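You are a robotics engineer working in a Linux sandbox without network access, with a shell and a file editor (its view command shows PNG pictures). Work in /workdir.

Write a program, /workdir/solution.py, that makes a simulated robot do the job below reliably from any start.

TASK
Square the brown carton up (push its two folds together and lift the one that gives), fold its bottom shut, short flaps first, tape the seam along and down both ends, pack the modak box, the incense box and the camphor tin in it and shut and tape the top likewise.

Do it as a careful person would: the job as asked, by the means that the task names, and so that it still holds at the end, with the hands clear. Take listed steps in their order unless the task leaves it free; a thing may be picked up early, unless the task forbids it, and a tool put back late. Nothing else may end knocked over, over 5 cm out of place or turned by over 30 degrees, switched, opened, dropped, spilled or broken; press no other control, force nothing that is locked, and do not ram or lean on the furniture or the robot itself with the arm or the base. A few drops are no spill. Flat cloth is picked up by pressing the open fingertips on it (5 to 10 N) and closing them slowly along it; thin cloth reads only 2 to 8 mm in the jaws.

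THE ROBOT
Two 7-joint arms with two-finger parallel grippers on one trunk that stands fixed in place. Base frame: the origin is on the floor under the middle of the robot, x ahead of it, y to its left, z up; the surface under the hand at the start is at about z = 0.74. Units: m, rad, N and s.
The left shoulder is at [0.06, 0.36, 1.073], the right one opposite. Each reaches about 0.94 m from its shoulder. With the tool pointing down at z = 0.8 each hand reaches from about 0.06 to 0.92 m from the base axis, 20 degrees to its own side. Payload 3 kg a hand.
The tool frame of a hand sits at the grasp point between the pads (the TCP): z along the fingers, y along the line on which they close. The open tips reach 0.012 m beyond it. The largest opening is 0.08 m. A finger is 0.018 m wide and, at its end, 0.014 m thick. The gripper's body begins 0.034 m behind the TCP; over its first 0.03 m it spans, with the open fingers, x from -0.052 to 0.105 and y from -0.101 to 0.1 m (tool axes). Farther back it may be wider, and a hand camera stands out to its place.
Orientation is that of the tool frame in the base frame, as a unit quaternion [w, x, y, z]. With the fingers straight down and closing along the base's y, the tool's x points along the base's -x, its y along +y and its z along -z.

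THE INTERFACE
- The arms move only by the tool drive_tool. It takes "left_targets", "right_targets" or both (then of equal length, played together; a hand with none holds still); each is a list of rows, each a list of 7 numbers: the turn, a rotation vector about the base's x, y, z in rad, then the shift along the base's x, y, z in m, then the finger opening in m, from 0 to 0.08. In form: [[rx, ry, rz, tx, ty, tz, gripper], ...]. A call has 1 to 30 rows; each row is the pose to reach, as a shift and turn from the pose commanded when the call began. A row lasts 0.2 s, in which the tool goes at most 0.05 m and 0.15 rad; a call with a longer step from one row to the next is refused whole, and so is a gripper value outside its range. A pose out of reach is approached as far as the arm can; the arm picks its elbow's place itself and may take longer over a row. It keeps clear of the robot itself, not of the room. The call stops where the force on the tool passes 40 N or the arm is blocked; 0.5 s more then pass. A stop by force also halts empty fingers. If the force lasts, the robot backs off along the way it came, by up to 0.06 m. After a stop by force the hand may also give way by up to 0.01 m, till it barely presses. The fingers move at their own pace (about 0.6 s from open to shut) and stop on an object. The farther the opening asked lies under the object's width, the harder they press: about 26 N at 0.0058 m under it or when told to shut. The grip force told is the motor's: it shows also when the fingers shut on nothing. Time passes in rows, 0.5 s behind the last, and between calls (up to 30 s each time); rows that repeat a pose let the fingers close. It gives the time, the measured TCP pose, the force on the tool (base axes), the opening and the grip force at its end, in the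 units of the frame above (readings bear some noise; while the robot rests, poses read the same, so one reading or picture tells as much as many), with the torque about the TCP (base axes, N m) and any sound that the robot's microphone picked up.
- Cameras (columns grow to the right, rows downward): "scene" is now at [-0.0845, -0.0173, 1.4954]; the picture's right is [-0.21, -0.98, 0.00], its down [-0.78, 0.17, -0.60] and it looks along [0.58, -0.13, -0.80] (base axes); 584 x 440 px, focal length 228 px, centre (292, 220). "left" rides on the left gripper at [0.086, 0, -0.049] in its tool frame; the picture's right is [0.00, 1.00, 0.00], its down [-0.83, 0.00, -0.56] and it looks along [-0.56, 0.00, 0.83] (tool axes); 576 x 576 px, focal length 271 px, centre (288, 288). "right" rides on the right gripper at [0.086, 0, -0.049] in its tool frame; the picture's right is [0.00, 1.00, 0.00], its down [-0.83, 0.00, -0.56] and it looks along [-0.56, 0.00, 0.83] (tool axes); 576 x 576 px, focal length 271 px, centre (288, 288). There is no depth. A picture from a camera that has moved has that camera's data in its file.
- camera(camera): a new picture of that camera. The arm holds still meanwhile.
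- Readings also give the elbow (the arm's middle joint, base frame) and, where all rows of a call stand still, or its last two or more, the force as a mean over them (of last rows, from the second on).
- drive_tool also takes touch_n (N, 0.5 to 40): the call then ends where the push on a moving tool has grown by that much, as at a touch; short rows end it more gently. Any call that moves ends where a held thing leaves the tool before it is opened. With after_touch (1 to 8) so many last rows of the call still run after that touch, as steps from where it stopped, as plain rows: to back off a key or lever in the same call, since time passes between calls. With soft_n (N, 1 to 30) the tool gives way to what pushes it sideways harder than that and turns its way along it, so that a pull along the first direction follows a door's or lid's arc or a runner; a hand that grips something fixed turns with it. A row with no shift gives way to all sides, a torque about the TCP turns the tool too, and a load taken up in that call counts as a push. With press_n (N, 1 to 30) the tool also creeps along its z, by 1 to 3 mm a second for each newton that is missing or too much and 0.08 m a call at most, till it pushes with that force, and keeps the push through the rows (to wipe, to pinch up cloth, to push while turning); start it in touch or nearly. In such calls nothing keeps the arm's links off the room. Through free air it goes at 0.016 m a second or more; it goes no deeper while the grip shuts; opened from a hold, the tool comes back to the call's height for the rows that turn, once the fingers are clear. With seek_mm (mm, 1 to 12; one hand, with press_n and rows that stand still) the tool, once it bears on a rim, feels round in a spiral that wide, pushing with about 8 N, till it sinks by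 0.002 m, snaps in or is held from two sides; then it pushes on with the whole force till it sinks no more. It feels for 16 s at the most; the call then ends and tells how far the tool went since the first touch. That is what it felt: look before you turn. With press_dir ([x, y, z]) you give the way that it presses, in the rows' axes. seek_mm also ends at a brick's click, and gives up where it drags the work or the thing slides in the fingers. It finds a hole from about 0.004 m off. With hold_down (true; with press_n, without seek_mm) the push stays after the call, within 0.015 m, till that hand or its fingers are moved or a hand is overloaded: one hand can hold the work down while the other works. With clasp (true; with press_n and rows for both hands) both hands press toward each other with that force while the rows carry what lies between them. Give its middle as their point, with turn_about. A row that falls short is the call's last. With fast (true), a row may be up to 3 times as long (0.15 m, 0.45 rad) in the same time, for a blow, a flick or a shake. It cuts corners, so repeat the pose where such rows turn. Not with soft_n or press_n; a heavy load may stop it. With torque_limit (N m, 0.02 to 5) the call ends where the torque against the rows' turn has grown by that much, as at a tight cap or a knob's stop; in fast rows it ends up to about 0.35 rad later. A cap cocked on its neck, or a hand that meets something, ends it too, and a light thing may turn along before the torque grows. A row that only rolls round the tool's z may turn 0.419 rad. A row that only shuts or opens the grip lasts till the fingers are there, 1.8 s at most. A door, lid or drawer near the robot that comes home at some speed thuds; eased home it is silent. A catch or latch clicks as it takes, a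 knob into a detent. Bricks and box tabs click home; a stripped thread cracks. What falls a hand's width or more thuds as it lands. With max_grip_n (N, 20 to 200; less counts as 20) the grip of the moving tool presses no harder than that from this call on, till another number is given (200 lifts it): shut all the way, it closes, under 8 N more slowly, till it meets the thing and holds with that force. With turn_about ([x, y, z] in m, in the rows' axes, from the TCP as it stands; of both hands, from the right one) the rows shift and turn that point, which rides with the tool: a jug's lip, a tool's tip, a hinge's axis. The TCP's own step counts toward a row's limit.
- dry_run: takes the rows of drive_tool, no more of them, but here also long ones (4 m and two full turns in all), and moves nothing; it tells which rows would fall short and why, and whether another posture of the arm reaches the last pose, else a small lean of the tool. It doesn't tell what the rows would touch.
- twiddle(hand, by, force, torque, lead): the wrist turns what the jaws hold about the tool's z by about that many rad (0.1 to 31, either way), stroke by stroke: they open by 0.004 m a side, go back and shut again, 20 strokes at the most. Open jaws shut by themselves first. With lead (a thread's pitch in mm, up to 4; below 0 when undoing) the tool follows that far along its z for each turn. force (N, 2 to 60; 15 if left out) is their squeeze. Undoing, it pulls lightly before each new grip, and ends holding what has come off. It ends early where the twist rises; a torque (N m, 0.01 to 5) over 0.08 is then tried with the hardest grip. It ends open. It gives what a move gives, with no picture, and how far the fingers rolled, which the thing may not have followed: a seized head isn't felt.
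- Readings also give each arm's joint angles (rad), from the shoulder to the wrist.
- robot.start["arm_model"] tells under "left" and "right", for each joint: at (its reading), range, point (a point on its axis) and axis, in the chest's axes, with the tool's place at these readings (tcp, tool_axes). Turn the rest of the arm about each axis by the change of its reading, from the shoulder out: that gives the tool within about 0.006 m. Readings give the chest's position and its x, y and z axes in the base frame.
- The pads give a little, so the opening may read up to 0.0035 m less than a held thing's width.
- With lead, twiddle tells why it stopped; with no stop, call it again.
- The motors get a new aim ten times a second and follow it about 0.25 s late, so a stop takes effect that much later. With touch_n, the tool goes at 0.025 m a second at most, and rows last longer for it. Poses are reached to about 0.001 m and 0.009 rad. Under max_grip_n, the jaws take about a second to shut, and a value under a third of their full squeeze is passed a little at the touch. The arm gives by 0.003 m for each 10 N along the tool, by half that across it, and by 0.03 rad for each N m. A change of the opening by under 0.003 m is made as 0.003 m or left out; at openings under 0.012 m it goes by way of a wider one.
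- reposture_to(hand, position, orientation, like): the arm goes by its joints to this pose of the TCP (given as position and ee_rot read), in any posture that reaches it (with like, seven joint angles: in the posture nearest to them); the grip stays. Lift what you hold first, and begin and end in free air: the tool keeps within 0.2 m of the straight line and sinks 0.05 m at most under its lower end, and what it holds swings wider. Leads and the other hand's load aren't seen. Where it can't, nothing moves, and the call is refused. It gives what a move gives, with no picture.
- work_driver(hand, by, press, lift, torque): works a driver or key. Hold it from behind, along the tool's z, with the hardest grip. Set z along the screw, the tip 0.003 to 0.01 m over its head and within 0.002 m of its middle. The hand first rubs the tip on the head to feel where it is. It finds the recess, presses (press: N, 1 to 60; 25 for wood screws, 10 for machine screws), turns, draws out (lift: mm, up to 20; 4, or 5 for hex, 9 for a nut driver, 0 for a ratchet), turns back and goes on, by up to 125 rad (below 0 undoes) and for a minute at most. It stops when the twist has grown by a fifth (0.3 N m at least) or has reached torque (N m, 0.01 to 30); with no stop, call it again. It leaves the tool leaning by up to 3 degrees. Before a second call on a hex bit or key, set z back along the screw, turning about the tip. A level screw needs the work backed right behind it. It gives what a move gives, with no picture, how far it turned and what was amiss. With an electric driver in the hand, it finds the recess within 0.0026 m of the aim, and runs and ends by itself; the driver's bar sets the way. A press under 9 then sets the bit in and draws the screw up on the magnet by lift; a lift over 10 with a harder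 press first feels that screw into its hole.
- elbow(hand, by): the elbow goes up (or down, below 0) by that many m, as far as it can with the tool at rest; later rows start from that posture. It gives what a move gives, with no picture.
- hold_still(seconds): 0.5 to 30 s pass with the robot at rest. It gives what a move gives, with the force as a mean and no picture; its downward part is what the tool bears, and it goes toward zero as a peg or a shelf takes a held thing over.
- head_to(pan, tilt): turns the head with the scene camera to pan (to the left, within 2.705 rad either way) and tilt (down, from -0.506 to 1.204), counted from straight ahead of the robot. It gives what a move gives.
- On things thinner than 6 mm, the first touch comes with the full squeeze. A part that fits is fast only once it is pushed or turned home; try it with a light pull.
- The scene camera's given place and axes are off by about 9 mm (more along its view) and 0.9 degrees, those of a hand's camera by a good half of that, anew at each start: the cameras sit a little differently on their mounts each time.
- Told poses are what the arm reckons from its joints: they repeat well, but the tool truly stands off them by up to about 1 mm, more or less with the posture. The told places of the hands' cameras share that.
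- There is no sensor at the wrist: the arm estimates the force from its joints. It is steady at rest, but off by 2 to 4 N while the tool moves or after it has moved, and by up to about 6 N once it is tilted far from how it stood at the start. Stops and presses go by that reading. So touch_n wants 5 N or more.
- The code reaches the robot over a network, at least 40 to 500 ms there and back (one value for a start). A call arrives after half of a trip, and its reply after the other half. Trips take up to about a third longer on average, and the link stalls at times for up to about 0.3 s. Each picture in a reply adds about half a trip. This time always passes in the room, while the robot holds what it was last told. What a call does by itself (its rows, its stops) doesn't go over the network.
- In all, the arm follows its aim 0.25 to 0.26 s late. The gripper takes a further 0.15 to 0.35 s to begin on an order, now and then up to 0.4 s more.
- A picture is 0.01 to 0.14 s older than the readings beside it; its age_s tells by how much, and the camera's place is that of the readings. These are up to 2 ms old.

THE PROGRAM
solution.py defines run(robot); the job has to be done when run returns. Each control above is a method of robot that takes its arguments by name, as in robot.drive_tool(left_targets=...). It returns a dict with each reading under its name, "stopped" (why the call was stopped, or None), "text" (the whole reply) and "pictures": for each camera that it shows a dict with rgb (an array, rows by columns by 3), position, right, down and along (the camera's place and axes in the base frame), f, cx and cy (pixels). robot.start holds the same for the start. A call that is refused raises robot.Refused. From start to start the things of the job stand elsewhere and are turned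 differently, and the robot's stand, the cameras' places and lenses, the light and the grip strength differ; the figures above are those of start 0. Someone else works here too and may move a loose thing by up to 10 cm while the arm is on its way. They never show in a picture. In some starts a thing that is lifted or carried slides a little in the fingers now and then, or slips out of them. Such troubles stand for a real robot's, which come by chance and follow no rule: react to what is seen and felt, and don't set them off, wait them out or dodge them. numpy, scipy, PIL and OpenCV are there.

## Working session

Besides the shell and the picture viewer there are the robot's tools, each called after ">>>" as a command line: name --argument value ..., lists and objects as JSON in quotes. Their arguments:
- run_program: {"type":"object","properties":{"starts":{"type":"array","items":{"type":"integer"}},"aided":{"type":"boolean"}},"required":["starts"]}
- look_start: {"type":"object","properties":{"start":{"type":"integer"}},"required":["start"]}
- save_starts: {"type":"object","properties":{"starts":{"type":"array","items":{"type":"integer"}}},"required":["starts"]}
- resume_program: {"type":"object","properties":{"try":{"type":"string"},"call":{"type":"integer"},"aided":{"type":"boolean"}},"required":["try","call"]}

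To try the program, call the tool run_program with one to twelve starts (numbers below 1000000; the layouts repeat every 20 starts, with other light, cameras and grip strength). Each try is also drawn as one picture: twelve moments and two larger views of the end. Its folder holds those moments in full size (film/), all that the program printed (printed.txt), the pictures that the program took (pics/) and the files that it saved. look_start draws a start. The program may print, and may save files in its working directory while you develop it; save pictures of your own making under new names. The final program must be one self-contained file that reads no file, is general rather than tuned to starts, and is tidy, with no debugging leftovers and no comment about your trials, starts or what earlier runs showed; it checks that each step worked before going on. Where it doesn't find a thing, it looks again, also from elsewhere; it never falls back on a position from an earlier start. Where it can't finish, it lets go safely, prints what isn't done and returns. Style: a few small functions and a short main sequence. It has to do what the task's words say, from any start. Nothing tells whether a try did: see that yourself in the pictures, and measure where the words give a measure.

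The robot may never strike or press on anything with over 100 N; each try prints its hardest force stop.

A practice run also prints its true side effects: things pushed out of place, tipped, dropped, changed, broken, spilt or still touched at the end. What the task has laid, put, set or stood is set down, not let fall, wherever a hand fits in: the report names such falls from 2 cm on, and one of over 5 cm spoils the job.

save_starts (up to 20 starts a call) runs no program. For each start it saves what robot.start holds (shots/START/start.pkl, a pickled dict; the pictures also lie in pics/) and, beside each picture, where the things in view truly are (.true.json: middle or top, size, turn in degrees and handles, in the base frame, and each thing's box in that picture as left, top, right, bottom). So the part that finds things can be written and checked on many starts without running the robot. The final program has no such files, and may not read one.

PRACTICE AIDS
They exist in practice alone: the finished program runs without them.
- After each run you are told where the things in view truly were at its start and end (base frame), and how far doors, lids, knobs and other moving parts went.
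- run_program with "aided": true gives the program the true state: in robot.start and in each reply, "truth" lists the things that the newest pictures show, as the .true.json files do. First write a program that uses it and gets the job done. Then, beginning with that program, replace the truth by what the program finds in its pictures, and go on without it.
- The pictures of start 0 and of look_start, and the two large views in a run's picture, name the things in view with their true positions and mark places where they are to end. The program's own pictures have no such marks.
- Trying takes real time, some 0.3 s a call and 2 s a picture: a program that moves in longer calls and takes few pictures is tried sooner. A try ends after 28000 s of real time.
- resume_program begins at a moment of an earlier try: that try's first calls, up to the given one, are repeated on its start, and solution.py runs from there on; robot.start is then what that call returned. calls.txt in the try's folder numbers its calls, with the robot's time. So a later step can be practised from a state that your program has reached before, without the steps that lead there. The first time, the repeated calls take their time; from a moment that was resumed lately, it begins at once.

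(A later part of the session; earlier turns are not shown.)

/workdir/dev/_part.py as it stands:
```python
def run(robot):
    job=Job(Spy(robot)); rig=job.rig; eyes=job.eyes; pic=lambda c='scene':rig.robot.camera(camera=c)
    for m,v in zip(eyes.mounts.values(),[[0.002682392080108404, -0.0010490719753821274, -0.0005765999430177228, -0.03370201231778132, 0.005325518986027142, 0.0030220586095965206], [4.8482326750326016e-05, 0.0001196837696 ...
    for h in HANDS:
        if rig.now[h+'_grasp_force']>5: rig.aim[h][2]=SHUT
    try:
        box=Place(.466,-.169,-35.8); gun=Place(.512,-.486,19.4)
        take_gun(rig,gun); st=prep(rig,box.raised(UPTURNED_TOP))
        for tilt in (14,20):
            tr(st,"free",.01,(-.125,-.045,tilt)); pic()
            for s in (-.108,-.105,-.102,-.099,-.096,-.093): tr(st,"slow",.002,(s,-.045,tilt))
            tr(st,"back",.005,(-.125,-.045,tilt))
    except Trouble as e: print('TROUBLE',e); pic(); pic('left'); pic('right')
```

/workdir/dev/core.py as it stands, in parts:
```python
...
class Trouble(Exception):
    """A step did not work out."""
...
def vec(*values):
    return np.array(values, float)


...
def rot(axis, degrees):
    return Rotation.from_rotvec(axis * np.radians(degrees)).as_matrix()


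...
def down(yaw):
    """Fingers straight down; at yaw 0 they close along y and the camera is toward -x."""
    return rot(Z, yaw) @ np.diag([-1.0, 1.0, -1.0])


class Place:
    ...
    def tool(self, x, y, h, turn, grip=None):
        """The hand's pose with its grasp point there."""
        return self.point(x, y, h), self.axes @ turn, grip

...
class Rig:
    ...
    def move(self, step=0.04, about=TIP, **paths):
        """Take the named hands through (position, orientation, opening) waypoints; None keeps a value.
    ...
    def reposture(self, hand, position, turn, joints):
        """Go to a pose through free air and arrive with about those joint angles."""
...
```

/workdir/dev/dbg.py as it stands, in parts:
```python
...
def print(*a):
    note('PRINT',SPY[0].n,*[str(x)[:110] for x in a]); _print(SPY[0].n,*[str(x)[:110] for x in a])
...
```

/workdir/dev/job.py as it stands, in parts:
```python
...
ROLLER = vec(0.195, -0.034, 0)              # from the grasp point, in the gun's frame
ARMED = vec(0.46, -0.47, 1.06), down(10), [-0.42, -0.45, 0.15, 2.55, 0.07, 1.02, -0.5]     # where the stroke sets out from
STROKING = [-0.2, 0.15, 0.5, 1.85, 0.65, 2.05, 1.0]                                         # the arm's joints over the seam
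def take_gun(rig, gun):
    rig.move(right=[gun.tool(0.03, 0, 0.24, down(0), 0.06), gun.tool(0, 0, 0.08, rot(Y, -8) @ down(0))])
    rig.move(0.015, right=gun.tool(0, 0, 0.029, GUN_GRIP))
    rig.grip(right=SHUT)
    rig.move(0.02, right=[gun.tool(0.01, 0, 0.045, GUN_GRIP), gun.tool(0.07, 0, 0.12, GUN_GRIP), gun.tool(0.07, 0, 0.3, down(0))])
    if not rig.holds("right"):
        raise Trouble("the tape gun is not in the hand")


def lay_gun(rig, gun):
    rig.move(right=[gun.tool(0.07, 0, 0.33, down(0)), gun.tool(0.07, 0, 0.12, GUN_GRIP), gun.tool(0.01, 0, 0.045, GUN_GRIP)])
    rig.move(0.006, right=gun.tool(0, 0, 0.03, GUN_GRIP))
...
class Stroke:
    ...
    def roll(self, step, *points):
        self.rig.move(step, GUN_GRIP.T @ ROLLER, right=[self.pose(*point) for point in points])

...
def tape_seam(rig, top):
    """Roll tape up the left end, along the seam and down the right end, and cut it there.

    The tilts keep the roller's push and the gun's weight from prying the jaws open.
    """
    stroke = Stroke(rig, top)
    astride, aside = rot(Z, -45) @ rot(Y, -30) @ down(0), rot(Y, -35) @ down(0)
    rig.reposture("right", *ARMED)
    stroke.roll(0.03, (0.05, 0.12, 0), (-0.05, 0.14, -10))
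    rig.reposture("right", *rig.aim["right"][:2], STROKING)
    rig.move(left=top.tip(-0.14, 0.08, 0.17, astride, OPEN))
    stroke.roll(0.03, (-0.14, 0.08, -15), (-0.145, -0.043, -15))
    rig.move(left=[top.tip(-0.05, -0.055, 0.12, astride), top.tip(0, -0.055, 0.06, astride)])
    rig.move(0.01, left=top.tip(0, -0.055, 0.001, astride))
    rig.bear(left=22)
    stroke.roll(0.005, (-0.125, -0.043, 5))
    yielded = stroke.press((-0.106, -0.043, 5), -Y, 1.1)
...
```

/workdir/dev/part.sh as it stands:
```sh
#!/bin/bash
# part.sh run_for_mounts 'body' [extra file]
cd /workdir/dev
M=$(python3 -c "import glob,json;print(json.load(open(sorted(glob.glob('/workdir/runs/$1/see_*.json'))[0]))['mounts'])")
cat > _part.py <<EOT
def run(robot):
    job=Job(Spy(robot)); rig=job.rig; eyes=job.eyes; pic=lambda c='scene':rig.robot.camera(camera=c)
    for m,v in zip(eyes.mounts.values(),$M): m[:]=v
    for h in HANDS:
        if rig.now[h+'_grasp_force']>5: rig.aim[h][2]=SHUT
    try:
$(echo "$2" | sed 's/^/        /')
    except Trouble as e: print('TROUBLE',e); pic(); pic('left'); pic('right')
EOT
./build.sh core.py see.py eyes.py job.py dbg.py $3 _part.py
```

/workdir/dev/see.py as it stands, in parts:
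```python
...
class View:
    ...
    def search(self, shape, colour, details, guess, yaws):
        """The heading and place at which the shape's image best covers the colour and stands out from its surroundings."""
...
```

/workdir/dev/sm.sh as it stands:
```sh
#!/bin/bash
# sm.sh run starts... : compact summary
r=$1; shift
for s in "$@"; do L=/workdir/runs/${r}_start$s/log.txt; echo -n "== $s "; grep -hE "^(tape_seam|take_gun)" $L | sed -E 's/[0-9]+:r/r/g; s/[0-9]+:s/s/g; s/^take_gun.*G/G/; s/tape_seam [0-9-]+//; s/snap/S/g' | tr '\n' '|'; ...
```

```bash
cd /workdir/dev; ./sm.sh 077 50 55 58 59 6{0..5}; python3 ep.py 077_start{50,55,58,59,60,61,62,63,64,65} | awk '{print $1,$3,$4,$5}' | sed 's/077_start//'; grep -h REFUSED ../runs/077*/log.txt | cut -c1-200
```

```text
== 50 G27| F20/11 r rr r rrr r rr r r S|G28| F20/10 rr r r rrr r rr r r S|
55.1 18.5 0.0 8.5 
== 55 G32| F20/8 l(0.01, 1) r rr r rrr r rr r r S|G33| F21/8 l(0.08, 1) r rr r rrr r rr r r S|
51.9 21.3 7.2 
== 58 G44| F19/9 r r r r rrr r rr r r S|G45| F20/11 r rr r rrr r rr r r S|
56.0 18.4 7.4 
== 59 G33| F1/6|G33| F21/8 r rr r rrr r rr r r S|G34| F20/9 r rr r rrr r rr r r S|
55.7 19.1 6.6 
== 60 G37| F2/3 159:thud|G37| F20/15 r rr r rrr r rr r r S|G38| F20/14 r rr r rrr r rr r r S|
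54.3 19.4 7.6 
== 61 G40| F21/12 l(0.05, 1) r rr r rrr r rr r r S|G41| F21/12 l(0.12, 1) r rr r rrr r rr r r S|
52.2 20.1 7.6 
== 62 G23| F21/7 r r r r rrr r rr r r S|G23| F22/7 r r r r rrr r rr r r S|
55.5 19.9 8.2 
== 63 G30| F20/11 l(0.04, 1) r rr r rrr r rr r r S|G31| F21/10 l(0.11, 1) r rr r rrr r rr r r S|
take_gun 154-158 F3/4 r(0.01, 6); take_gun 384-388 F2/5 r(0.01, 6); 55.7 20.3 7.6 
== 64 G26|G26| F20/10 r rr r rrr r rr r r S|G27| F22/9 r rr r rrr r rr r r S|
fold_long 109-126 F16/32 r(0.06, 4); 52.3 21.1 7.8 
== 65 G45| F23/10 l(0.02, 1) r rr r rrr r rr r r S|G46| F22/10 l(0.08, 1) r rr r rrr r rr r r S|
take_gun 155-159 F3/5 r(0.01, 6); 53.8 20.3 6.8 
50 0.167 788888887777631 666666666666665
50 0.098 567777777766666 466555555555555
55 0.167 888777777777520 455555555555554
55 0.098 477777777666666 356655555555555
58 0.167 788888888887641 677666666666654
58 0.098 567777777777766 456665555555555
59 0.167 888888888888763 566666666665654
59 0.098 677777777777777 345556666556655
60 0.167 888888888888763 555555555555554
60 0.098 677777777777766 456666665566665
61 0.167 888888888887520 366556655655553
61 0.098 677777777777777 356555555555555
62 0.167 888888888888741 566666766665665
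62 0.098 677777777777666 466555555555555
63 0.167 788888877777631 455555555555553
63 0.098 567777777777666 455555555555555
64 0.167 787777777887641 666676666666664
64 0.098 477777766667666 456555555665555
65 0.167 778878777777641 555566655555554
65 0.098 367777777666667 456665555555555
  REFUSED 159 reposture_to it found no way there; nothing moved
  REFUSED 162 reposture_to it found no way there; nothing moved
```

```bash
cd /workdir/dev; sed -n '/^   . \[14[6-9]\]/,/\[185\]/p' ../runs/077_start59/log.txt | sed -E 's/ l \[[^]]*\] F\[[^]]*\] T[-0-9.]* w[0-9.]*//; s/\(0\.[0-9]+,-0.*rbf=[0-9]*//; s/q \[[^]]*\]/q/' | cut -c1-260 | head -60; sed -n 146,170p ../runs/077_start59/calls.txt | tr '\n' ';'
```

```text
   . [147] r [ 0.335 -0.296  1.14 ] F[ 1. -1.  0.] T-0.12 w0.0801  
   q [ 0.08 -0.92  0.11  2.65  0.09  1.4  -0.86]
  see 150 red1 0.400 -0.443 1.5 q0.81 err -1 3 0
   . [151] r [ 0.43  -0.442  0.991] F[ 0. -0.  1.] T-0.11 w0.0801  
   q [-0.19 -0.4  -0.03  2.72 -0.01  0.83 -0.23]
  see 152 red1 0.401 -0.446 1.1 q0.99 err 0 0 0
   . [153] r [ 0.431 -0.446  0.871] F[ 1. -0.  0.] T-0.30 w0.0801  
   q [-0.19 -0.07 -0.04  2.79 -0.01  0.42 -0.24]
  see 154 red1 0.402 -0.446 1.1 q0.98 err 1 1 0
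   . [155] r [ 0.402 -0.446  0.821] F[0. 0. 0.] T-0.27 w0.0599  
   q [-0.09  0.08 -0.01  2.9   0.66  0.03 -0.78]
   . [156] r [ 0.401 -0.446  0.769] F[0. 1. 0.] T-0.10 w0.0599  
   q [ 0.92  0.51 -0.9   2.71  2.31  0.46 -2.15]
  held 157 red tape gun [-50.  16.  21.  37.  -1. -16.] w0.0218
   . [157] r [ 0.401 -0.445  0.769] F[1. 1. 0.] T-0.13 w0.0218  
   q [ 0.92  0.51 -0.9   2.71  2.31  0.46 -2.14]
   . [158] r [ 0.471 -0.444  1.04 ] F[ 1. -0. -4.] T-0.25 w0.0218  
   q [ 1.78  0.74 -2.08  2.48  0.68  1.19 -0.76]
take_gun 154-158 F2/4 r(0.14, 4) G33
  REFUSED 159 reposture_to it found no way there; nothing moved
   . [160] r [ 0.46 -0.47  1.06] F[ 1.  0. -6.] T-0.47 w0.0218  
   q [ 1.79  0.71 -2.18  2.47  0.62  1.2  -0.94]
   . [161] r [ 0.486 -0.074  1.233] F[ 2. -0. -2.] T-0.25 w0.0218  
   q [ 1.22  0.72 -1.47  1.47  1.4   2.63  0.94]
  REFUSED 162 reposture_to it found no way there; nothing moved
   . [163] r [ 0.486 -0.074  1.233] F[ 2.  1. -2.] T-0.24 w0.0218  
   q [ 1.22  0.71 -1.46  1.47  1.4   2.63  0.95]
   . [164] r [ 0.486 -0.074  1.233] F[ 1.  1. -2.] T-0.27 w0.0218  
   q [ 1.22  0.71 -1.46  1.47  1.4   2.63  0.95]
   . [165] r [0.55  0.015 1.044] F[ 2. -0. -2.] T-0.13 w0.0218  
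   q [ 1.02  1.07 -1.19  1.25  1.61  2.45  0.98]
  !! [166] r [0.551 0.015 1.044] F[ 3.  0. -2.] T-0.18 w0.0218  left hand out of reach, approached as far as the arm can: row 2 (row 2: the arm would meet the other arm; short by 0.037 m and 0.0 rad)
  !q [ 1.02  1.06 -1.19  1.26  1.61  2.45  0.98]
tape_seam 158-166 F1/6
PRINT 166 Mishap: a pose is out of reach
  !! [167] r [0.55  0.016 1.061] F[ 3.  0. -3.] T-0.16 w0.0218  left hand out of reach, approached as far as the arm can: row 2 (row 2: the arm would meet the other arm; short by 0.006 m and 0.0 rad)
  !q [ 1.02  1.04 -1.18  1.24  1.61  2.46  1.01]
   . [168] r [0.55  0.016 1.061] F[ 3.  0. -3.] T-0.17 w0.0218  
   q [ 1.02  1.04 -1.18  1.24  1.61  2.46  1.01]
   . [170] r [ 0.411 -0.483  0.786] F[ 1.  0. -3.] T-0.30 w0.0218  
   q [ 1.32  1.08 -1.23  2.78  2.16  0.98 -1.7 ]
   . [171] r [ 0.401 -0.483  0.771] F[ 1.  0. -0.] T-0.28 w0.0218  
   q [ 1.29  1.08 -1.18  2.79  2.25  1.   -1.75]
   . [172] r [ 0.401 -0.483  0.771] F[ 1. -1.  2.] T0.04 w0.0599  
   q [ 1.29  1.09 -1.18  2.79  2.24  1.   -1.75]
   . [173] r [ 0.43  -0.482  0.981] F[ 1.  1. -1.] T-0.30 w0.0599  
   q [ 1.52  1.09 -1.9   2.6   1.05  1.32 -1.12]
lay_gun 169-173 F2/3
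   . [174] r [ 0.43  -0.482  0.981] F[ 1.  1. -1.] T-0.28 w0.0739  
   q [ 1.52  1.09 -1.9   2.6   1.05  1.32 -1.13]
   . [175] r [ 0.43  -0.482  1.051] F[ 1. -0.  1.] T-0.21 w0.0739  
   q [ 1.52  1.12 -2.07  2.51  0.92  1.47 -1.09]
   . [178] r [ 0.331 -0.292  1.14 ] F[ 1. -1.  1.] T-0.08 w0.0798  
   q [ 0.07 -0.92  0.13  2.66  0.1   1.41 -0.82]
  box 181 0.405 -0.196 -44.1 top0.167 a88 [53. 52. 89. 88.]  q 98 89  rw=88
   . [182] r [ 0.405 -0.309  1.017] F[0. 1. 1.] T-0.37 w0.0000  
   q [ 0.24 -0.57 -0.17  2.78  0.1   0.92 -1.54]
   . [183] r [ 0.405 -0.281  0.968] F[ 1. -0.  1.] T-0.14 w0.0000  
   q [ 0.3  -0.46 -0.14  2.84  0.16  0.73 -1.52]
   . [184] r [ 0.405 -0.281  0.926] F[-3.  1.  8.] T-0.32 w0.0000  
146 268.1 s camera;147 269.7 s drive_tool;148 272.1 s reposture_to;149 274.0 s reposture_to;150 274.3 s camera;151 277.2 s drive_tool;152 277.5 s camera;153 279.3 s drive_tool;154 279.6 s camera;155 282.4 s drive_tool;156 285.6 s drive_tool;157 287.4 s drive_tool;158 291.9 s drive_tool;159 293.4 s drive_tool;160 297.6 s drive_tool;161 299.0 s drive_tool;162 301.0 s drive_tool;163 303.9 s drive_tool;164 305.1 s drive_tool;165 306.3 s drive_tool;166 307.3 s drive_tool;167 309.1 s reposture_to;168 314.3 s drive_tool;169 315.9 s drive_tool;170 317.3 s drive_tool;
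```

```bash
cd /workdir/dev; cat > tg.py <<'E'
import sys,re,glob
for f in sorted(sum([glob.glob(f'/workdir/runs/{r}*/log.txt') for r in sys.argv[1:]],[])):
    L=open(f).read().split('\n')
    for i,l in enumerate(L):
        if l.startswith('take_gun'):
            q=[(re.findall(r'\[([^]]*)\]',L[j])[1],re.search(r' r \[([^]]*)\]',L[j-1]).group(1)) for j in range(max(0,i-14),i) if L[j].startswith(('   q','  !q'))]
            g=lambda s:' '.join('%4.1f'%float(x) for x in s.split())
            print(f.split('/')[3][-2:],' '.join(q[-2][1].split()[:2]),'|',g(q[-4][0]),'|',g(q[-2][0]),'|',g(q[-1][0])); break
E
python3 tg.py 068 070 077 | sort -k3,3 | cut -c1-140; sed -n 1,60p kin.py
```

```text
59 0.471 -0.444 |  0.9  0.5 -0.9  2.7  2.3  0.5 -2.1 |  1.8  0.7 -2.1  2.5  0.7  1.2 -0.8 |  1.8  0.7 -2.2  2.5  0.6  1.2 -0.9
59 0.401 -0.445 | -0.1  0.1 -0.0  2.9  0.7  0.0 -0.8 |  0.9  0.5 -0.9  2.7  2.3  0.5 -2.1 |  1.8  0.7 -2.1  2.5  0.7  1.2 -0.8
57 0.467 -0.447 | -0.1  0.2 -0.0  2.7  0.5  0.1 -0.9 | -1.2  0.8  1.0  2.7  0.9 -0.5 -1.7 | -0.6 -0.2  0.4  2.3  0.1  1.0 -0.5
53 0.388 -0.471 |  0.1  0.1 -0.2  2.9  0.9  0.1 -1.3 | -0.1  0.3 -0.1  2.7  2.2  0.3 -2.7 | -0.5 -0.4  0.2  2.6  0.1  1.0 -0.6
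45 0.419 -0.474 | -0.2  0.1 -0.0  2.8  0.6  0.1 -0.8 | -1.1  0.6  0.8  2.9  0.3 -0.6 -0.9 | -1.4 -0.1  1.3  2.7  0.8  0.2 -0.9
46 0.382 -0.475 |  0.1  0.1 -0.2  2.9  0.9  0.1 -1.2 | -0.0  0.3 -0.2  2.7  2.3  0.3 -2.7 | -0.4 -0.4  0.2  2.6  0.1  1.0 -0.5
54 0.379 -0.475 |  0.1  0.1 -0.3  2.9  0.9  0.1 -1.4 | -0.0  0.3 -0.2  2.7  2.2  0.3 -2.7 | -0.4 -0.4  0.2  2.6  0.1  1.0 -0.6
65 0.419 -0.475 | -0.2  0.1 -0.0  2.8  0.6  0.1 -0.8 | -1.1  0.6  0.8  2.9  0.3 -0.6 -0.9 | -1.4 -0.6  1.1  2.4  0.6  1.1 -0.7
48 0.416 -0.482 | -0.1  0.1 -0.1  2.8  0.7  0.1 -1.3 | -0.5  0.3  0.2  2.6  2.0  0.2 -2.7 | -0.6 -0.3  0.4  2.5  0.1  1.0 -0.7
52 0.512 -0.486 | -0.2  0.3 -0.1  2.5  0.4  0.2 -0.9 | -1.1  0.7  0.8  2.5  0.9 -0.3 -1.7 | -0.4 -0.0  0.2  2.2  0.0  1.0 -0.5
41 0.411 -0.501 | -0.3  0.1 -0.0  2.8  0.6  0.1 -1.0 | -0.4  0.3  0.1  2.6  2.3  0.2 -2.7 | -0.7 -0.3  0.3  2.5  0.1  1.0 -0.5
61 0.412 -0.503 | -0.2  0.1 -0.0  2.8  0.7  0.1 -1.0 | -0.5  0.3  0.1  2.5  2.3  0.2 -2.7 | -0.7 -0.3  0.4  2.5  0.1  1.0 -0.5
50 0.371 -0.516 | -0.1  0.1 -0.2  2.9  0.8  0.1 -1.1 | -0.2  0.3 -0.2  2.7  2.3  0.3 -2.7 | -0.6 -0.4  0.2  2.5  0.1  1.0 -0.5
50 0.371 -0.516 | -0.1  0.1 -0.2  2.9  0.8  0.1 -1.2 | -0.1  0.3 -0.2  2.7  2.3  0.3 -2.7 | -0.6 -0.4  0.2  2.5  0.1  1.0 -0.5
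43 0.431 -0.519 | -0.2  0.2 -0.1  2.8  0.5  0.1 -0.8 | -1.4  0.8  1.0  2.7  0.7 -0.6 -1.4 | -0.8 -0.2  0.4  2.4  0.1  1.0 -0.4
63 0.431 -0.52 | -0.2  0.2 -0.1  2.8  0.5  0.1 -0.8 | -1.4  0.8  1.0  2.7  0.7 -0.6 -1.4 | -0.8 -0.2  0.4  2.4  0.1  1.0 -0.4
55 0.42 -0.526 | -0.2  0.1 -0.1  2.8  0.6  0.1 -1.1 | -0.6  0.4  0.2  2.5  2.1  0.2 -2.7 | -0.7 -0.2  0.3  2.4  0.1  1.0 -0.6
55 0.421 -0.526 | -0.2  0.1 -0.1  2.8  0.7  0.1 -1.1 | -0.6  0.4  0.2  2.5  2.1  0.2 -2.7 | -0.7 -0.2  0.3  2.4  0.1  1.0 -0.6
56 0.433 -0.528 | -0.2  0.2 -0.1  2.7  0.6  0.2 -1.1 | -0.6  0.4  0.3  2.5  2.1  0.1 -2.6 | -0.6 -0.2  0.3  2.4  0.1  1.0 -0.6
44 0.369 -0.564 | -0.2  0.1 -0.2  2.8  0.8  0.2 -1.5 | -0.4  0.3 -0.1  2.6  1.9  0.3 -2.6 | -0.6 -0.3  0.2  2.5  0.1  1.0 -0.8
64 0.368 -0.564 | -0.1  0.1 -0.3  2.8  0.8  0.2 -1.5 | -0.5  0.3 -0.0  2.6  1.9  0.3 -2.6 | -0.4  0.0  0.0  2.7  1.2  0.2 -1.8
58 0.37 -0.576 | -0.3  0.1 -0.2  2.8  0.7  0.2 -1.4 | -0.6  0.3  0.0  2.6  1.9  0.3 -2.6 | -0.7 -0.3  0.2  2.5  0.1  1.0 -0.7
51 0.447 -0.577 | -0.3  0.2 -0.2  2.6  0.6  0.2 -1.2 | -0.8  0.5  0.4  2.4  1.8  0.1 -2.5 | -0.6 -0.1  0.1  2.3  0.0  1.0 -0.6
58 0.37 -0.577 | -0.3  0.1 -0.2  2.8  0.7  0.2 -1.4 | -0.5  0.3 -0.0  2.6  1.9  0.3 -2.6 | -0.6 -0.3  0.1  2.5  0.1  1.0 -0.7
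42 0.405 -0.582 | -0.3  0.2 -0.2  2.7  0.6  0.2 -1.2 | -0.7  0.4  0.2  2.5  2.0  0.2 -2.6 | -0.7 -0.2  0.2  2.4  0.0  1.0 -0.6
49 0.419 -0.582 | -0.3  0.2 -0.2  2.7  0.6  0.2 -1.1 | -0.8  0.4  0.3  2.5  2.0  0.1 -2.6 | -0.7  0.1  0.2  2.6  0.8  0.2 -1.2
62 0.405 -0.583 | -0.3  0.2 -0.2  2.7  0.6  0.2 -1.1 | -0.7  0.4  0.2  2.5  2.0  0.1 -2.6 | -0.7 -0.2  0.2  2.4  0.0  1.0 -0.6
47 0.407 -0.585 | -0.3  0.2 -0.2  2.7  0.7  0.2 -1.4 | -0.6  0.4  0.1  2.5  1.7  0.3 -2.5 | -0.5 -0.2  0.1  2.4  0.0  1.0 -0.7
40 0.465 -0.616 | -0.3  0.3 -0.2  2.5  0.6  0.3 -1.4 | -0.8  0.5  0.3  2.4  1.4  0.2 -2.2 | -0.4 -0.0 -0.0  2.2 -0.0  1.0 -0.8
60 0.465 -0.616 | -0.3  0.3 -0.2  2.5  0.6  0.3 -1.4 | -0.8  0.5  0.3  2.4  1.4  0.2 -2.2 | -0.4 -0.0 -0.0  2.2  0.0  1.0 -0.8
import pickle, numpy as np
from lib import *
ST=pickle.load(open('/workdir/shots/15/start.pkl','rb'))
class Arm:
    def __init__(s,h):
        m=ST['arm_model'][h]; c=np.array(ST['chest position']); s.h=h
        s.at=np.array(m['at']); s.rng=np.array(m['range']); s.pt=np.array(m['point'])+c; s.ax=np.array([unit(a) for a in m['axis']])
        s.tcp=np.array(m['tcp'])+c; s.R=Rot.from_matrix(np.array(m['tool_axes']).T).as_matrix()
    def fk(s,q):
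        R=np.eye(3); t=np.zeros(3); P=[];A=[]
        for i in range(7):
            p=R@s.pt[i]+t; a=R@s.ax[i]; P.append(p);A.append(a)
            d=q[i]-s.at[i]; K=np.array([[0,-a[2],a[1]],[a[2],0,-a[0]],[-a[1],a[0],0]]); Q=np.eye(3)+np.sin(d)*K+(1-np.cos(d))*K@K
            R=Q@R; t=Q@(t-p)+p
        return R@s.tcp+t,R@s.R,np.array(P),np.array(A)
    def ik(s,p,R,q,it=60,null=0.05):
        q=np.array(q,float); mid=s.rng.mean(1); half=(s.rng[:,1]-s.rng[:,0])/2
        for k in range(it):
            p0,R0,P,A=s.fk(q); e=np.r_[p-p0,.3*rv(R@R0.T)]
            J=np.vstack([np.cross(A,p0-P).T,.3*A.T]); Ji=J.T@np.linalg.inv(J@J.T+1e-4*np.eye(6))
            x=(q-mid)/half; g=-np.sign(x)*np.abs(x)**3*null*4
            dq=Ji@e+(np.eye(7)-Ji@J)@g*(k<it-8); dq*=min(1,.3/np.abs(dq).max())
            q=np.clip(q+dq,s.rng[:,0],s.rng[:,1])
        p0,R0,P,A=s.fk(q); err=np.linalg.norm(np.r_[p-p0,.3*rv(R@R0.T)])
        return q,err,np.minimum(q-s.rng[:,0],s.rng[:,1]-q).min()
    def path(s,W,q,verbose=True):
        cur=s.fk(q)[:2]; out=[]
        for p,R in W:
            d=rv(R@cur[1].T); k=int(max(1,np.linalg.norm(p-cur[0])/.04,np.linalg.norm(d)/.15)); worst=0;mm=9
            for j in range(1,k+1):
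                q,e,m=s.ik(cur[0]+(p-cur[0])*j/k,Rot.from_rotvec(d*j/k).as_matrix()@cur[1],q,it=14); worst=max(worst,e);mm=min(mm,m)
            cur=(p,R); out.append((q,worst,mm))
            if verbose: P=s.fk(q)[2]; print(np.round(p,3),'q',np.round(q,2),'err %.3f marg %.2f'%(worst,mm),'elb',np.round(P[3],2),'wr',np.round(P[5],2))
        return out
ARM={h:Arm(h) for h in('left','right')}
if __name__=='__main__':
    print(ARM['right'].fk([-0.138,-0.278,-0.199,2.567,-0.072,0.85,-0.283])[:2])
    q=[-0.138,-0.278,-0.199,2.567,-0.072,0.85,-0.283]
    for yaw in (0,30,60,90,120):
        print('tool z yaw',yaw)
        Q=rot(Z,yaw); s_=Q@Y; R0=frame(Q@X,-s_); c=V(.45,-.13,.84); W=[(V(.45,-.4,1.05),down(10))]
        for sp,a in((-.11,45),(-.1,20),(.1,0),(.11,-45)):
            u=s_*np.sin(a*D)-Z*np.cos(a*D); R=frame(Q@X,np.cross(-(Q@X),u)); W.append((c+s_*sp-.19*u,R))
        ARM['right'].path(W,q)
```

```bash
cd /workdir/dev; python3 - <<'E'
s=open('job.py').read()
s=s.replace('''    rig.move(right=[gun.tool(0.03, 0, 0.24, down(0), 0.06), gun.tool(0, 0, 0.08, rot(Y, -8) @ down(0))])
''','''    rig.move(right=gun.tool(0.03, 0, 0.18, down(0), 0.06))
    rig.reposture("right", *rig.aim["right"][:2], ELBOW_OUT)
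    rig.move(right=gun.tool(0, 0, 0.08, rot(Y, -8) @ down(0)))
''')
s=s.replace('''ARMED = vec(''','''ELBOW_OUT = [-1.3, 0.5, 1.1, 2.7, 0.6, 0.5, -0.9]
ARMED = vec(''')
open('job.py','w').write(s)
E
./part.sh 077_start59 'gun=Place(.401,-.446,1.1); rig.rest(); rs=np.random.RandomState(1); Q=lambda:" ".join("%4.1f"%v for v in rig.now["right_joint angles"])
for i in range(24):
    rig.move(right=gun.tip(.03,0,.24,down(0),OPEN)); rig.move(right=[gun.tip(.03,0,h,down(0)) for h in (.2,.12)])
    gun=refine(eyes.view("right"),"tape gun",gun) or gun
    take_gun(rig,gun); a=Q(); rig.reposture("right",*ARMED); b=Q()
    st=Stroke(rig,Place(.42,-.17,-33).raised(.167)); st.roll(.03,(.05,.12,0),(.18,.1,10)); rig.reposture("right",*rig.aim["right"][:2],[-1.23,-.33,.88,2.08,.61,2.42,.18])
    note("X %.3f %.3f %3.0f |"%(gun.x,gun.y,gun.yaw),a,"|",b)
    gun=Place(rs.uniform(.36,.53),rs.uniform(-.62,-.42) if i%2 else rs.uniform(-.47,-.41),rs.uniform(-8,20)); lay_gun(rig,gun); rig.rest("right")'
```

```text
(no output)
```

>>> run_program --starts '[59]' --aided true

```text
start 59: the program ran to its end; ended at 130 s after 62 calls; force stops 0; side effects: tape gun is still touched; picture: runs/078_start59/film.png
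truly, at the start (base frame, m): brown carton middle [0.488, -0.058, 0.742], turned -96.0 degrees; modak box middle [0.346, 0.135, 0.76], turned -65.0 degrees; brown carton inside top [0.446, -0.053, 0.813], turned -96.0 degrees; incense box middle [0.444, 0.121, 0.755], turned -102.0 degrees; camphor tin middle [0.555, 0.2, 0.757], turned -92.0 degrees; brown carton back top flap middle [0.556, -0.206, 0.751], turned to 0.0 degrees (shut 90.0, open 0.0); carton leaflet middle [0.781, -0.147, 0.873], turned -83.0 degrees; brown carton back wall middle [0.472, -0.197, 0.751], turned to 178.0 degrees (shut 90.0, open 0.0); red tape gun middle [0.455, -0.427, 0.769], turned 1.0 degrees; brown carton front top flap middle [0.571, -0.067, 0.742], turned to 0.0 degrees (shut 90.0, open 0.0); brown carton back bottom flap middle [0.389, -0.187, 0.751], turned to 0.0 degrees (shut 90.0, open 0.0); brown carton left top flap middle [0.571, -0.037, 0.748], turned to 0.0 degrees (shut 90.0, open 0.0); brown carton left wall middle [0.491, -0.028, 0.748], turned to 2.0 degrees (shut 90.0, open 0.0); brown carton front bottom flap middle [0.405, -0.048, 0.742], turned to 0.0 degrees (shut 90.0, open 0.0); brown carton left bottom flap middle [0.412, -0.019, 0.748], turned to 0.0 degrees (shut 90.0, open 0.0)
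truly, at the end (base frame, m): brown carton middle [0.488, -0.058, 0.742], turned -96.0 degrees; modak box middle [0.346, 0.135, 0.76], turned -65.0 degrees; brown carton inside top [0.446, -0.053, 0.813], turned -96.0 degrees; incense box middle [0.444, 0.121, 0.755], turned -102.0 degrees; camphor tin middle [0.555, 0.2, 0.757], turned -92.0 degrees; red tape gun middle [0.452, -0.429, 0.78], turned 3.0 degrees; brown carton right wall middle [0.469, -0.227, 0.744], turned to 2.0 degrees (shut 90.0, open 0.0); brown carton right top flap middle [0.549, -0.235, 0.744], turned to -0.0 degrees (shut 90.0, open 0.0); brown carton back bottom flap middle [0.389, -0.187, 0.751], turned to 0.0 degrees (shut 90.0, open 0.0); brown carton back wall middle [0.472, -0.197, 0.751], turned to 178.0 degrees (shut 90.0, open 0.0); brown carton back top flap middle [0.556, -0.206, 0.751], turned to 0.0 degrees (shut 90.0, open 0.0); brown carton left bottom flap middle [0.412, -0.019, 0.748], turned to 0.0 degrees (shut 90.0, open 0.0); brown carton front bottom flap middle [0.405, -0.048, 0.742], turned to 0.0 degrees (shut 90.0, open 0.0); brown carton left wall middle [0.491, -0.028, 0.748], turned to 2.0 degrees (shut 90.0, open 0.0); brown carton front top flap middle [0.571, -0.067, 0.742], turned to 0.0 degrees (shut 90.0, open 0.0); brown carton left top flap middle [0.571, -0.037, 0.748], turned to 0.0 degrees (shut 90.0, open 0.0)
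truly, parts that move: brown carton back top flap turns from 90 (shut) to 0 (open) degrees: 0 at the start, 0 to 0 on the way, 0 at the end; brown carton back wall turns from 90 (shut) to 0 (open) degrees: 178 at the start, 178 to 178 on the way, 178 at the end; brown carton front top flap turns from 90 (shut) to 0 (open) degrees: 0 at the start, 0 to 0 on the way, 0 at the end; brown carton back bottom flap turns from 90 (shut) to 0 (open) degrees: 0 at the start, 0 to 0 on the way, 0 at the end; brown carton left top flap turns from 90 (shut) to 0 (open) degrees: 0 at the start, 0 to 0 on the way, 0 at the end; brown carton left wall turns from 90 (shut) to 0 (open) degrees: 2 at the start, 2 to 2 on the way, 2 at the end; brown carton front bottom flap turns from 90 (shut) to 0 (open) degrees: 0 at the start, 0 to 0 on the way, 0 at the end; brown carton left bottom flap turns from 90 (shut) to 0 (open) degrees: 0 at the start, 0 to 0 on the way, 0 at the end
59 TROUBLE a pose is out of reach
```

```bash
cd /workdir/dev; R=$(ls ../runs | tail -1); grep -hE "^X|PRINT|REFUSED" ../runs/$R/log.txt; grep -hE "^(take|lay)_gun" ../runs/$R/log.txt | awk '{printf "%s %s %s %s; ",substr($1,1,1),$3,$4,$5}'
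```

```text
  REFUSED 13 reposture_to it found no way there; nothing moved
  REFUSED 16 reposture_to it found no way there; nothing moved
X 0.402 -0.446   1 |  1.8  0.7 -2.1  2.5  0.7  1.2 -0.7 |  1.8  0.7 -2.2  2.5  0.6  1.2 -0.9
  REFUSED 33 reposture_to it found no way there; nothing moved
  REFUSED 36 reposture_to it found no way there; nothing moved
X 0.432 -0.428  -8 | -2.0  0.7  2.0  2.4 -0.7  1.2  0.5 | -2.1  0.9  2.1  2.4 -0.8  1.4  0.2
  REFUSED 53 reposture_to it found no way there; nothing moved
  REFUSED 56 reposture_to it found no way there; nothing moved
X 0.411 -0.591  -6 | -2.5  0.3  2.1  2.3 -0.4  1.0 -0.1 | -2.5  0.6  2.3  2.5 -0.5  1.1 -0.0
PRINT 59 TROUBLE a pose is out of reach
t F2/4 r(0.11, 4); l F2/3  ; t F2/4 G33 ; l F1/3  ; t F2/4 G33 ; l F2/3 r(0.01, 6); 
```

```bash
cd /workdir/dev; cat > qt.sh <<'E'
#!/bin/bash
grep -E "^   [.q] |^  ![!q] |^X|REFUSED" ../runs/$1/log.txt | sed -E 's/ l \[[^]]*\] F\[[^]]*\] T[-0-9.]* w[0-9.]*//; s/ F\[.* w0\.([0-9][0-9])[0-9]* (\([^)]*\))?[ a-z=0-9-]*/ w\1/; s/^ *!?q \[[^]]*\]/Q/' | tr '\n' ' ' | sed -E 's/ +\. \[/\n[/g; s/ +/ /g' | cut -c1-${2:-150}
E
chmod +x qt.sh; ./qt.sh 078_start59 230
```

```text
[1] r [ 0.601 -0.277 1.05 ] w08 Q [ 0.09 0.02 0.06 2.1 -0. 1.02 0.15]
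[4] r [ 0.431 -0.446 0.991] w08 Q [-0.2 -0.39 -0.03 2.71 -0.02 0.83 -0.23]
[5] r [ 0.43 -0.445 0.871] w08 Q [-0.19 -0.07 -0.04 2.79 -0.01 0.43 -0.24]
[7] r [ 0.431 -0.445 0.92 ] w05 Q [-0.19 -0.23 -0.04 2.78 -0.02 0.59 -0.23]
[9] r [ 0.401 -0.445 0.82 ] w05 Q [-0.6 0.08 0.42 2.93 0.33 0. -0.54]
[10] r [ 0.401 -0.446 0.769] w05 Q [ 0.93 0.52 -0.91 2.71 2.31 0.47 -2.14]
[11] r [ 0.402 -0.446 0.769] w02 Q [ 0.93 0.52 -0.91 2.71 2.31 0.47 -2.14]
[12] r [ 0.471 -0.445 1.04 ] w02 Q [ 1.78 0.73 -2.09 2.48 0.67 1.18 -0.75] REFUSED 13 reposture_to it found no way there; nothing moved
[14] r [ 0.46 -0.47 1.06] w02 Q [ 1.8 0.71 -2.18 2.47 0.61 1.2 -0.94]
[15] r [ 0.322 -0.321 1.205] w02 Q [ 1.75 0.56 -2.2 2.13 0.51 2.55 -0.13] REFUSED 16 reposture_to it found no way there; nothing moved
[17] r [ 0.322 -0.322 1.205] w02 Q [ 1.75 0.56 -2.19 2.13 0.51 2.55 -0.13] X 0.402 -0.446 1 | 1.8 0.7 -2.1 2.5 0.7 1.2 -0.7 | 1.8 0.7 -2.2 2.5 0.6 1.2 -0.9
[18] r [ 0.441 -0.428 0.785] w02 Q [ 1.13 0.61 -0.98 2.64 2.22 0.4 -1.73]
[19] r [ 0.431 -0.427 0.771] w02 Q [ 1.14 0.67 -0.98 2.66 2.33 0.47 -1.79]
[20] r [ 0.432 -0.427 0.77 ] w05 Q [ 1.12 0.66 -0.96 2.65 2.29 0.46 -1.77]
[21] r [ 0.46 -0.431 0.98 ] w05 Q [ 1.84 0.66 -2.01 2.6 0.72 0.99 -0.57]
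[22] r [ 0.46 -0.431 1.05 ] w05 Q [ 1.89 0.74 -2.17 2.51 0.64 1.19 -0.55]
[24] r [ 0.461 -0.431 0.99 ] w07 Q [-0.19 -0.31 0.02 2.63 0.01 0.82 -0.04]
[25] r [ 0.461 -0.431 0.871] w07 Q [-0.19 -0. 0.01 2.71 0. 0.44 -0.04]
[27] r [ 0.461 -0.432 0.92 ] w05 Q [-0.19 -0.15 0.01 2.69 0. 0.6 -0.04]
[29] r [ 0.432 -0.427 0.821] w05 Q [-0.63 0.12 0.34 2.84 -0.44 0.05 0.28]
[30] r [ 0.433 -0.428 0.769] w05 Q [-1.66 0.85 1.04 2.67 -2.27 0.56 1.5 ]
[31] r [ 0.433 -0.428 0.769] w02 Q [-1.66 0.85 1.05 2.67 -2.27 0.56 1.5 ]
[32] r [ 0.501 -0.437 1.04 ] w02 Q [-2. 0.74 1.97 2.38 -0.73 1.22 0.53] REFUSED 33 reposture_to it found no way there; nothing moved
[34] r [ 0.461 -0.469 1.059] w02 Q [-2.14 0.92 2.07 2.44 -0.81 1.35 0.21]
[35] r [ 0.322 -0.322 1.205] w02 Q [-2.1 0.75 2.1 2.26 0.35 2.04 0.91] REFUSED 36 reposture_to it found no way there; nothing moved
[37] r [ 0.322 -0.322 1.205] w02 Q [-2.1 0.76 2.1 2.26 0.35 2.04 0.91] X 0.432 -0.428 -8 | -2.0 0.7 2.0 2.4 -0.7 1.2 0.5 | -2.1 0.9 2.1 2.4 -0.8 1.4 0.2
[38] r [ 0.421 -0.592 0.785] w02 Q [-2.17 1.13 1.12 2.56 -1.96 0.61 0.62]
[39] r [ 0.411 -0.591 0.771] w02 Q [-2.18 1.15 1.08 2.57 -2.05 0.6 0.65]
[40] r [ 0.411 -0.591 0.77 ] w05 Q [-2.18 1.15 1.08 2.56 -2.03 0.6 0.64]
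[41] r [ 0.441 -0.593 0.981] w05 Q [-2.25 0.92 1.79 2.44 -0.97 1.21 0.24]
[42] r [ 0.441 -0.594 1.05 ] w05 Q [-2.3 0.93 1.96 2.36 -0.86 1.35 0.21]
[44] r [ 0.442 -0.594 0.991] w07 Q [-0.3 -0.19 -0.25 2.51 -0.06 0.82 -0.4 ]
[45] r [ 0.441 -0.594 0.871] w07 Q [-0.29 0.09 -0.25 2.58 0.05 0.48 -0.49]
[47] r [ 0.44 -0.594 0.92 ] w05 Q [-0.29 -0.04 -0.26 2.57 -0.02 0.62 -0.44]
[49] r [ 0.411 -0.591 0.82 ] w05 Q [-1.13 0.21 0.48 2.72 -0.16 0.12 -0.42]
[50] r [ 0.41 -0.591 0.769] w05 Q [-1.14 0.5 0.37 2.75 -0.24 -0.39 -0.5 ]
[51] r [ 0.41 -0.592 0.769] w02 Q [-1.13 0.5 0.37 2.75 -0.24 -0.39 -0.5 ]
[52] r [ 0.48 -0.598 1.04 ] w02 Q [-2.51 0.34 2.05 2.31 -0.36 1.03 -0.14] REFUSED 53 reposture_to it found no way there; nothing moved
[54] r [ 0.46 -0.471 1.06 ] w02 Q [-2.49 0.6 2.3 2.48 -0.48 1.13 -0.05]
[55] r [ 0.322 -0.321 1.205] w02 Q [-2.39 0.51 2.29 2.24 0.43 2.14 0.68] REFUSED 56 reposture_to it found no way there; nothing moved
[57] r [ 0.322 -0.322 1.205] w02 Q [-2.39 0.51 2.29 2.24 0.43 2.14 0.68] X 0.411 -0.591 -6 | -2.5 0.3 2.1 2.3 -0.4 1.0 -0.1 | -2.5 0.6 2.3 2.5 -0.5 1.1 -0.0
[58] r [ 0.401 -0.449 0.785] w02 Q [-0.92 0.43 0.56 2.97 0.07 -0.56 -0.56] !! [59] r [ 0.4 -0.449 0.782] w02, approached as far as the arm can: row 2 (row 2: joint 6 at its end (1 is at the shoulder); short by 0.006 m and 0.0 rad)
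```

```bash
cd /workdir/dev; python3 - <<'E'
s=open('job.py').read()
s=s.replace('''    rig.move(right=gun.tool(0.03, 0, 0.18, down(0), 0.06))
    rig.reposture("right", *rig.aim["right"][:2], ELBOW_OUT)
    rig.move(right=gun.tool(0, 0, 0.08, rot(Y, -8) @ down(0)))
''','''    rig.move(right=gun.tool(0, 0, 0.08, rot(Y, -8) @ down(0), 0.06))
''')
s=s.replace('''ELBOW_OUT = [-1.3, 0.5, 1.1, 2.7, 0.6, 0.5, -0.9]
''','')
s=s.replace('''        raise Trouble("the tape gun is not in the hand")
''','''        raise Trouble("the tape gun is not in the hand")
    if abs(rig.now["right_joint angles"][0]) > 1.2:     # the shoulder is wound up; it unwinds with the arm stretched out
        rig.move(right=(vec(0.68, gun.y, 1.08), None, None))
    rig.reposture("right", *ARMED)
''')
s=s.replace('''    rig.reposture("right", *ARMED)
    stroke.roll(0.03, (0.05''','''    stroke.roll(0.03, (0.05''')
open('job.py','w').write(s)
E
./part.sh 077_start59 'gun=Place(.401,-.446,1.1); rig.rest(); rs=np.random.RandomState(1); Q=lambda:" ".join("%4.1f"%v for v in rig.now["right_joint angles"])
for i in range(24):
    rig.move(right=gun.tip(.03,0,.24,down(0),OPEN)); rig.move(right=[gun.tip(.03,0,h,down(0)) for h in (.2,.12)])
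    gun=refine(eyes.view("right"),"tape gun",gun) or gun
    try:
        take_gun(rig,gun); a=Q()
        st=Stroke(rig,Place(.42,-.17,-33).raised(.167)); st.roll(.03,(.05,.12,0),(.18,.1,10)); rig.reposture("right",*rig.aim["right"][:2],[-1.23,-.33,.88,2.08,.61,2.42,.18])
        note("X %.3f %.3f %3.0f |"%(gun.x,gun.y,gun.yaw),a)
        gun=Place(rs.uniform(.36,.53),rs.uniform(-.62,-.42) if i%2 else rs.uniform(-.47,-.41),rs.uniform(-8,20)); lay_gun(rig,gun)
    except Trouble as e:
        note("X TROUBLE %.3f %.3f %3.0f"%(gun.x,gun.y,gun.yaw),e,Q())
        if rig.holds("right"): gun=Place(.47,-.55,15); lay_gun(rig,gun)
        else: rig.rest("right"); gun=eyes.find("tape gun")
    rig.rest("right")'
```

```text
(no output)
```

>>> run_program --starts '[59]' --aided true

```text
start 59: the program ran to its end; ended at 942 s after 393 calls; force stops 0; side effects: none; picture: runs/079_start59/film.png
truly, at the start (base frame, m): brown carton middle [0.488, -0.058, 0.742], turned -96.0 degrees; modak box middle [0.346, 0.135, 0.76], turned -65.0 degrees; brown carton inside top [0.446, -0.053, 0.813], turned -96.0 degrees; incense box middle [0.444, 0.121, 0.755], turned -102.0 degrees; camphor tin middle [0.555, 0.2, 0.757], turned -92.0 degrees; brown carton back top flap middle [0.556, -0.206, 0.751], turned to 0.0 degrees (shut 90.0, open 0.0); carton leaflet middle [0.781, -0.147, 0.873], turned -83.0 degrees; brown carton back wall middle [0.472, -0.197, 0.751], turned to 178.0 degrees (shut 90.0, open 0.0); red tape gun middle [0.455, -0.427, 0.769], turned 1.0 degrees; brown carton front top flap middle [0.571, -0.067, 0.742], turned to 0.0 degrees (shut 90.0, open 0.0); brown carton back bottom flap middle [0.389, -0.187, 0.751], turned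 to 0.0 degrees (shut 90.0, open 0.0); brown carton left top flap middle [0.571, -0.037, 0.748], turned to 0.0 degrees (shut 90.0, open 0.0); brown carton left wall middle [0.491, -0.028, 0.748], turned to 2.0 degrees (shut 90.0, open 0.0); brown carton front bottom flap middle [0.405, -0.048, 0.742], turned to 0.0 degrees (shut 90.0, open 0.0); brown carton left bottom flap middle [0.412, -0.019, 0.748], turned to 0.0 degrees (shut 90.0, open 0.0)
truly, at the end (base frame, m): brown carton middle [0.488, -0.058, 0.742], turned -96.0 degrees; modak box middle [0.346, 0.135, 0.76], turned -65.0 degrees; brown carton inside top [0.446, -0.053, 0.813], turned -96.0 degrees; incense box middle [0.444, 0.121, 0.755], turned -102.0 degrees; camphor tin middle [0.555, 0.2, 0.757], turned -92.0 degrees; red tape gun middle [0.513, -0.427, 0.769], turned -4.0 degrees; brown carton left bottom flap middle [0.412, -0.019, 0.748], turned to 0.0 degrees (shut 90.0, open 0.0); brown carton left wall middle [0.491, -0.028, 0.748], turned to 2.0 degrees (shut 90.0, open 0.0); brown carton front bottom flap middle [0.405, -0.048, 0.742], turned to 0.0 degrees (shut 90.0, open 0.0); brown carton left top flap middle [0.571, -0.037, 0.748], turned to 0.0 degrees (shut 90.0, open 0.0); brown carton right wall middle [0.469, -0.227, 0.744], turned to 2.0 degrees (shut 90.0, open 0.0)
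truly, parts that move: brown carton back top flap turns from 90 (shut) to 0 (open) degrees: 0 at the start, 0 to 0 on the way, 0 at the end; brown carton back wall turns from 90 (shut) to 0 (open) degrees: 178 at the start, 178 to 178 on the way, 178 at the end; brown carton front top flap turns from 90 (shut) to 0 (open) degrees: 0 at the start, 0 to 0 on the way, 0 at the end; brown carton back bottom flap turns from 90 (shut) to 0 (open) degrees: 0 at the start, 0 to 0 on the way, 0 at the end; brown carton left top flap turns from 90 (shut) to 0 (open) degrees: 0 at the start, 0 to 0 on the way, 0 at the end; brown carton left wall turns from 90 (shut) to 0 (open) degrees: 2 at the start, 2 to 2 on the way, 2 at the end; brown carton front bottom flap turns from 90 (shut) to 0 (open) degrees: 0 at the start, 0 to 0 on the way, 0 at the end; brown carton left bottom flap turns from 90 (shut) to 0 (open) degrees: 0 at the start, 0 to 0 on the way, 0 at the end
```

```bash
cd /workdir/dev; R=$(ls ../runs | tail -1); grep -hE "^X|PRINT|REFUSED" ../runs/$R/log.txt; grep -hE "^(take|lay)_gun" ../runs/$R/log.txt | awk '{printf "%s %s %s %s; ",substr($1,1,1),$3,$4,$5}'
```

```text
X 0.402 -0.446   1 | -0.5 -0.4  0.2  2.5  0.1  1.0 -0.5
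X 0.431 -0.427  -8 | -0.5 -0.4  0.2  2.5  0.1  1.0 -0.5
X 0.413 -0.591  -5 | -0.5 -0.4  0.2  2.5  0.1  1.0 -0.5
X 0.392 -0.449   3 | -0.5 -0.4  0.2  2.5  0.1  1.0 -0.5
X 0.452 -0.537  11 | -0.5 -0.4  0.2  2.5  0.1  1.0 -0.5
X 0.396 -0.417  -8 | -0.5 -0.4  0.2  2.5  0.1  1.0 -0.5
X 0.474 -0.537   8 | -0.5 -0.4  0.2  2.5  0.1  1.0 -0.5
X 0.385 -0.458  14 | -0.5 -0.4  0.2  2.5  0.1  1.0 -0.5
X 0.525 -0.557  11 | -0.5 -0.4  0.2  2.5  0.1  1.0 -0.5
X 0.509 -0.417  -6 | -0.5 -0.4  0.2  2.5  0.1  1.0 -0.5
X 0.368 -0.586  16 | -0.5 -0.4  0.2  2.5  0.1  1.0 -0.5
X 0.377 -0.445  19 | -0.5 -0.4  0.2  2.5  0.1  1.0 -0.5
X 0.452 -0.482   1 | -0.5 -0.4  0.2  2.5  0.1  1.0 -0.5
X 0.478 -0.421  -8 | -0.5 -0.4  0.2  2.5  0.1  1.0 -0.5
X 0.489 -0.423  13 | -0.5 -0.4  0.2  2.5  0.1  1.0 -0.5
X 0.408 -0.423  -5 | -0.5 -0.4  0.2  2.5  0.1  1.0 -0.5
X 0.437 -0.438  -0 | -0.5 -0.4  0.2  2.5  0.1  1.0 -0.5
X TROUBLE 0.409 -0.462  -7 a pose is out of reach -0.6  0.4  0.2  2.9 -0.0 -0.6 -0.2
X 0.471 -0.550  15 | -0.5 -0.4  0.2  2.5  0.1  1.0 -0.5
X 0.476 -0.578  -0 | -0.5 -0.4  0.2  2.5  0.1  1.0 -0.5
X 0.443 -0.468   8 | -0.5 -0.4  0.2  2.5  0.1  1.0 -0.5
X 0.385 -0.503  12 | -0.5 -0.4  0.2  2.5  0.1  1.0 -0.5
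X 0.378 -0.446  12 | -0.5 -0.4  0.2  2.5  0.1  1.0 -0.5
X 0.431 -0.610   7 | -0.5 -0.4  0.2  2.5  0.1  1.0 -0.5
X 0.473 -0.439  18 | -0.5 -0.4  0.2  2.5  0.1  1.0 -0.5
t F2/5 r(0.13, 4); l F2/3  ; t F2/4 G33 ; l F2/3  ; t F2/5 r(0.06, 6); l F2/3  ; t F2/4 r(0.12, 4); l F2/2  ; t F2/4 G34 ; l F3/2  ; t F1/5 r(0.06, 4); l F2/3  ; t F2/4 G34 ; l F1/3  ; t F3/4 r(0.13, 4); l F2/3  ; t F1/4 G34 ; l F2/4  ; t F2/5 r(0.14, 6); l F1/3  ; t F3/5 G34 ; l F2/5  ; t F2/4 r(0.12, 4); l F2/3 r(0.07, 6); t F2/5 r(0.08, 6); l F2/4 r(0.14, 7); t F2/5 r(0.07, 6); l F2/3  ; t F3/4 G34 ; l F1/3  ; t F2/4 r(0.11, 4); l F2/3 r(-0.02, 6); t F2/4 r(0.01, 6); l F2/3 r(0.0, 6); l F2/3  ; t F2/4 G34 ; l F2/3  ; t F2/8 G34 ; l F2/4 r(0.07, 6); t F2/4 r(0.03, 6); l F2/2  ; t F2/4 G34 ; l F2/3  ; t F2/4 r(0.11, 4); l F2/3  ; t F2/4 G34 ; l F3/2  ; t F2/4 G34 ; l F3/3 r(0.01, 6); 
```

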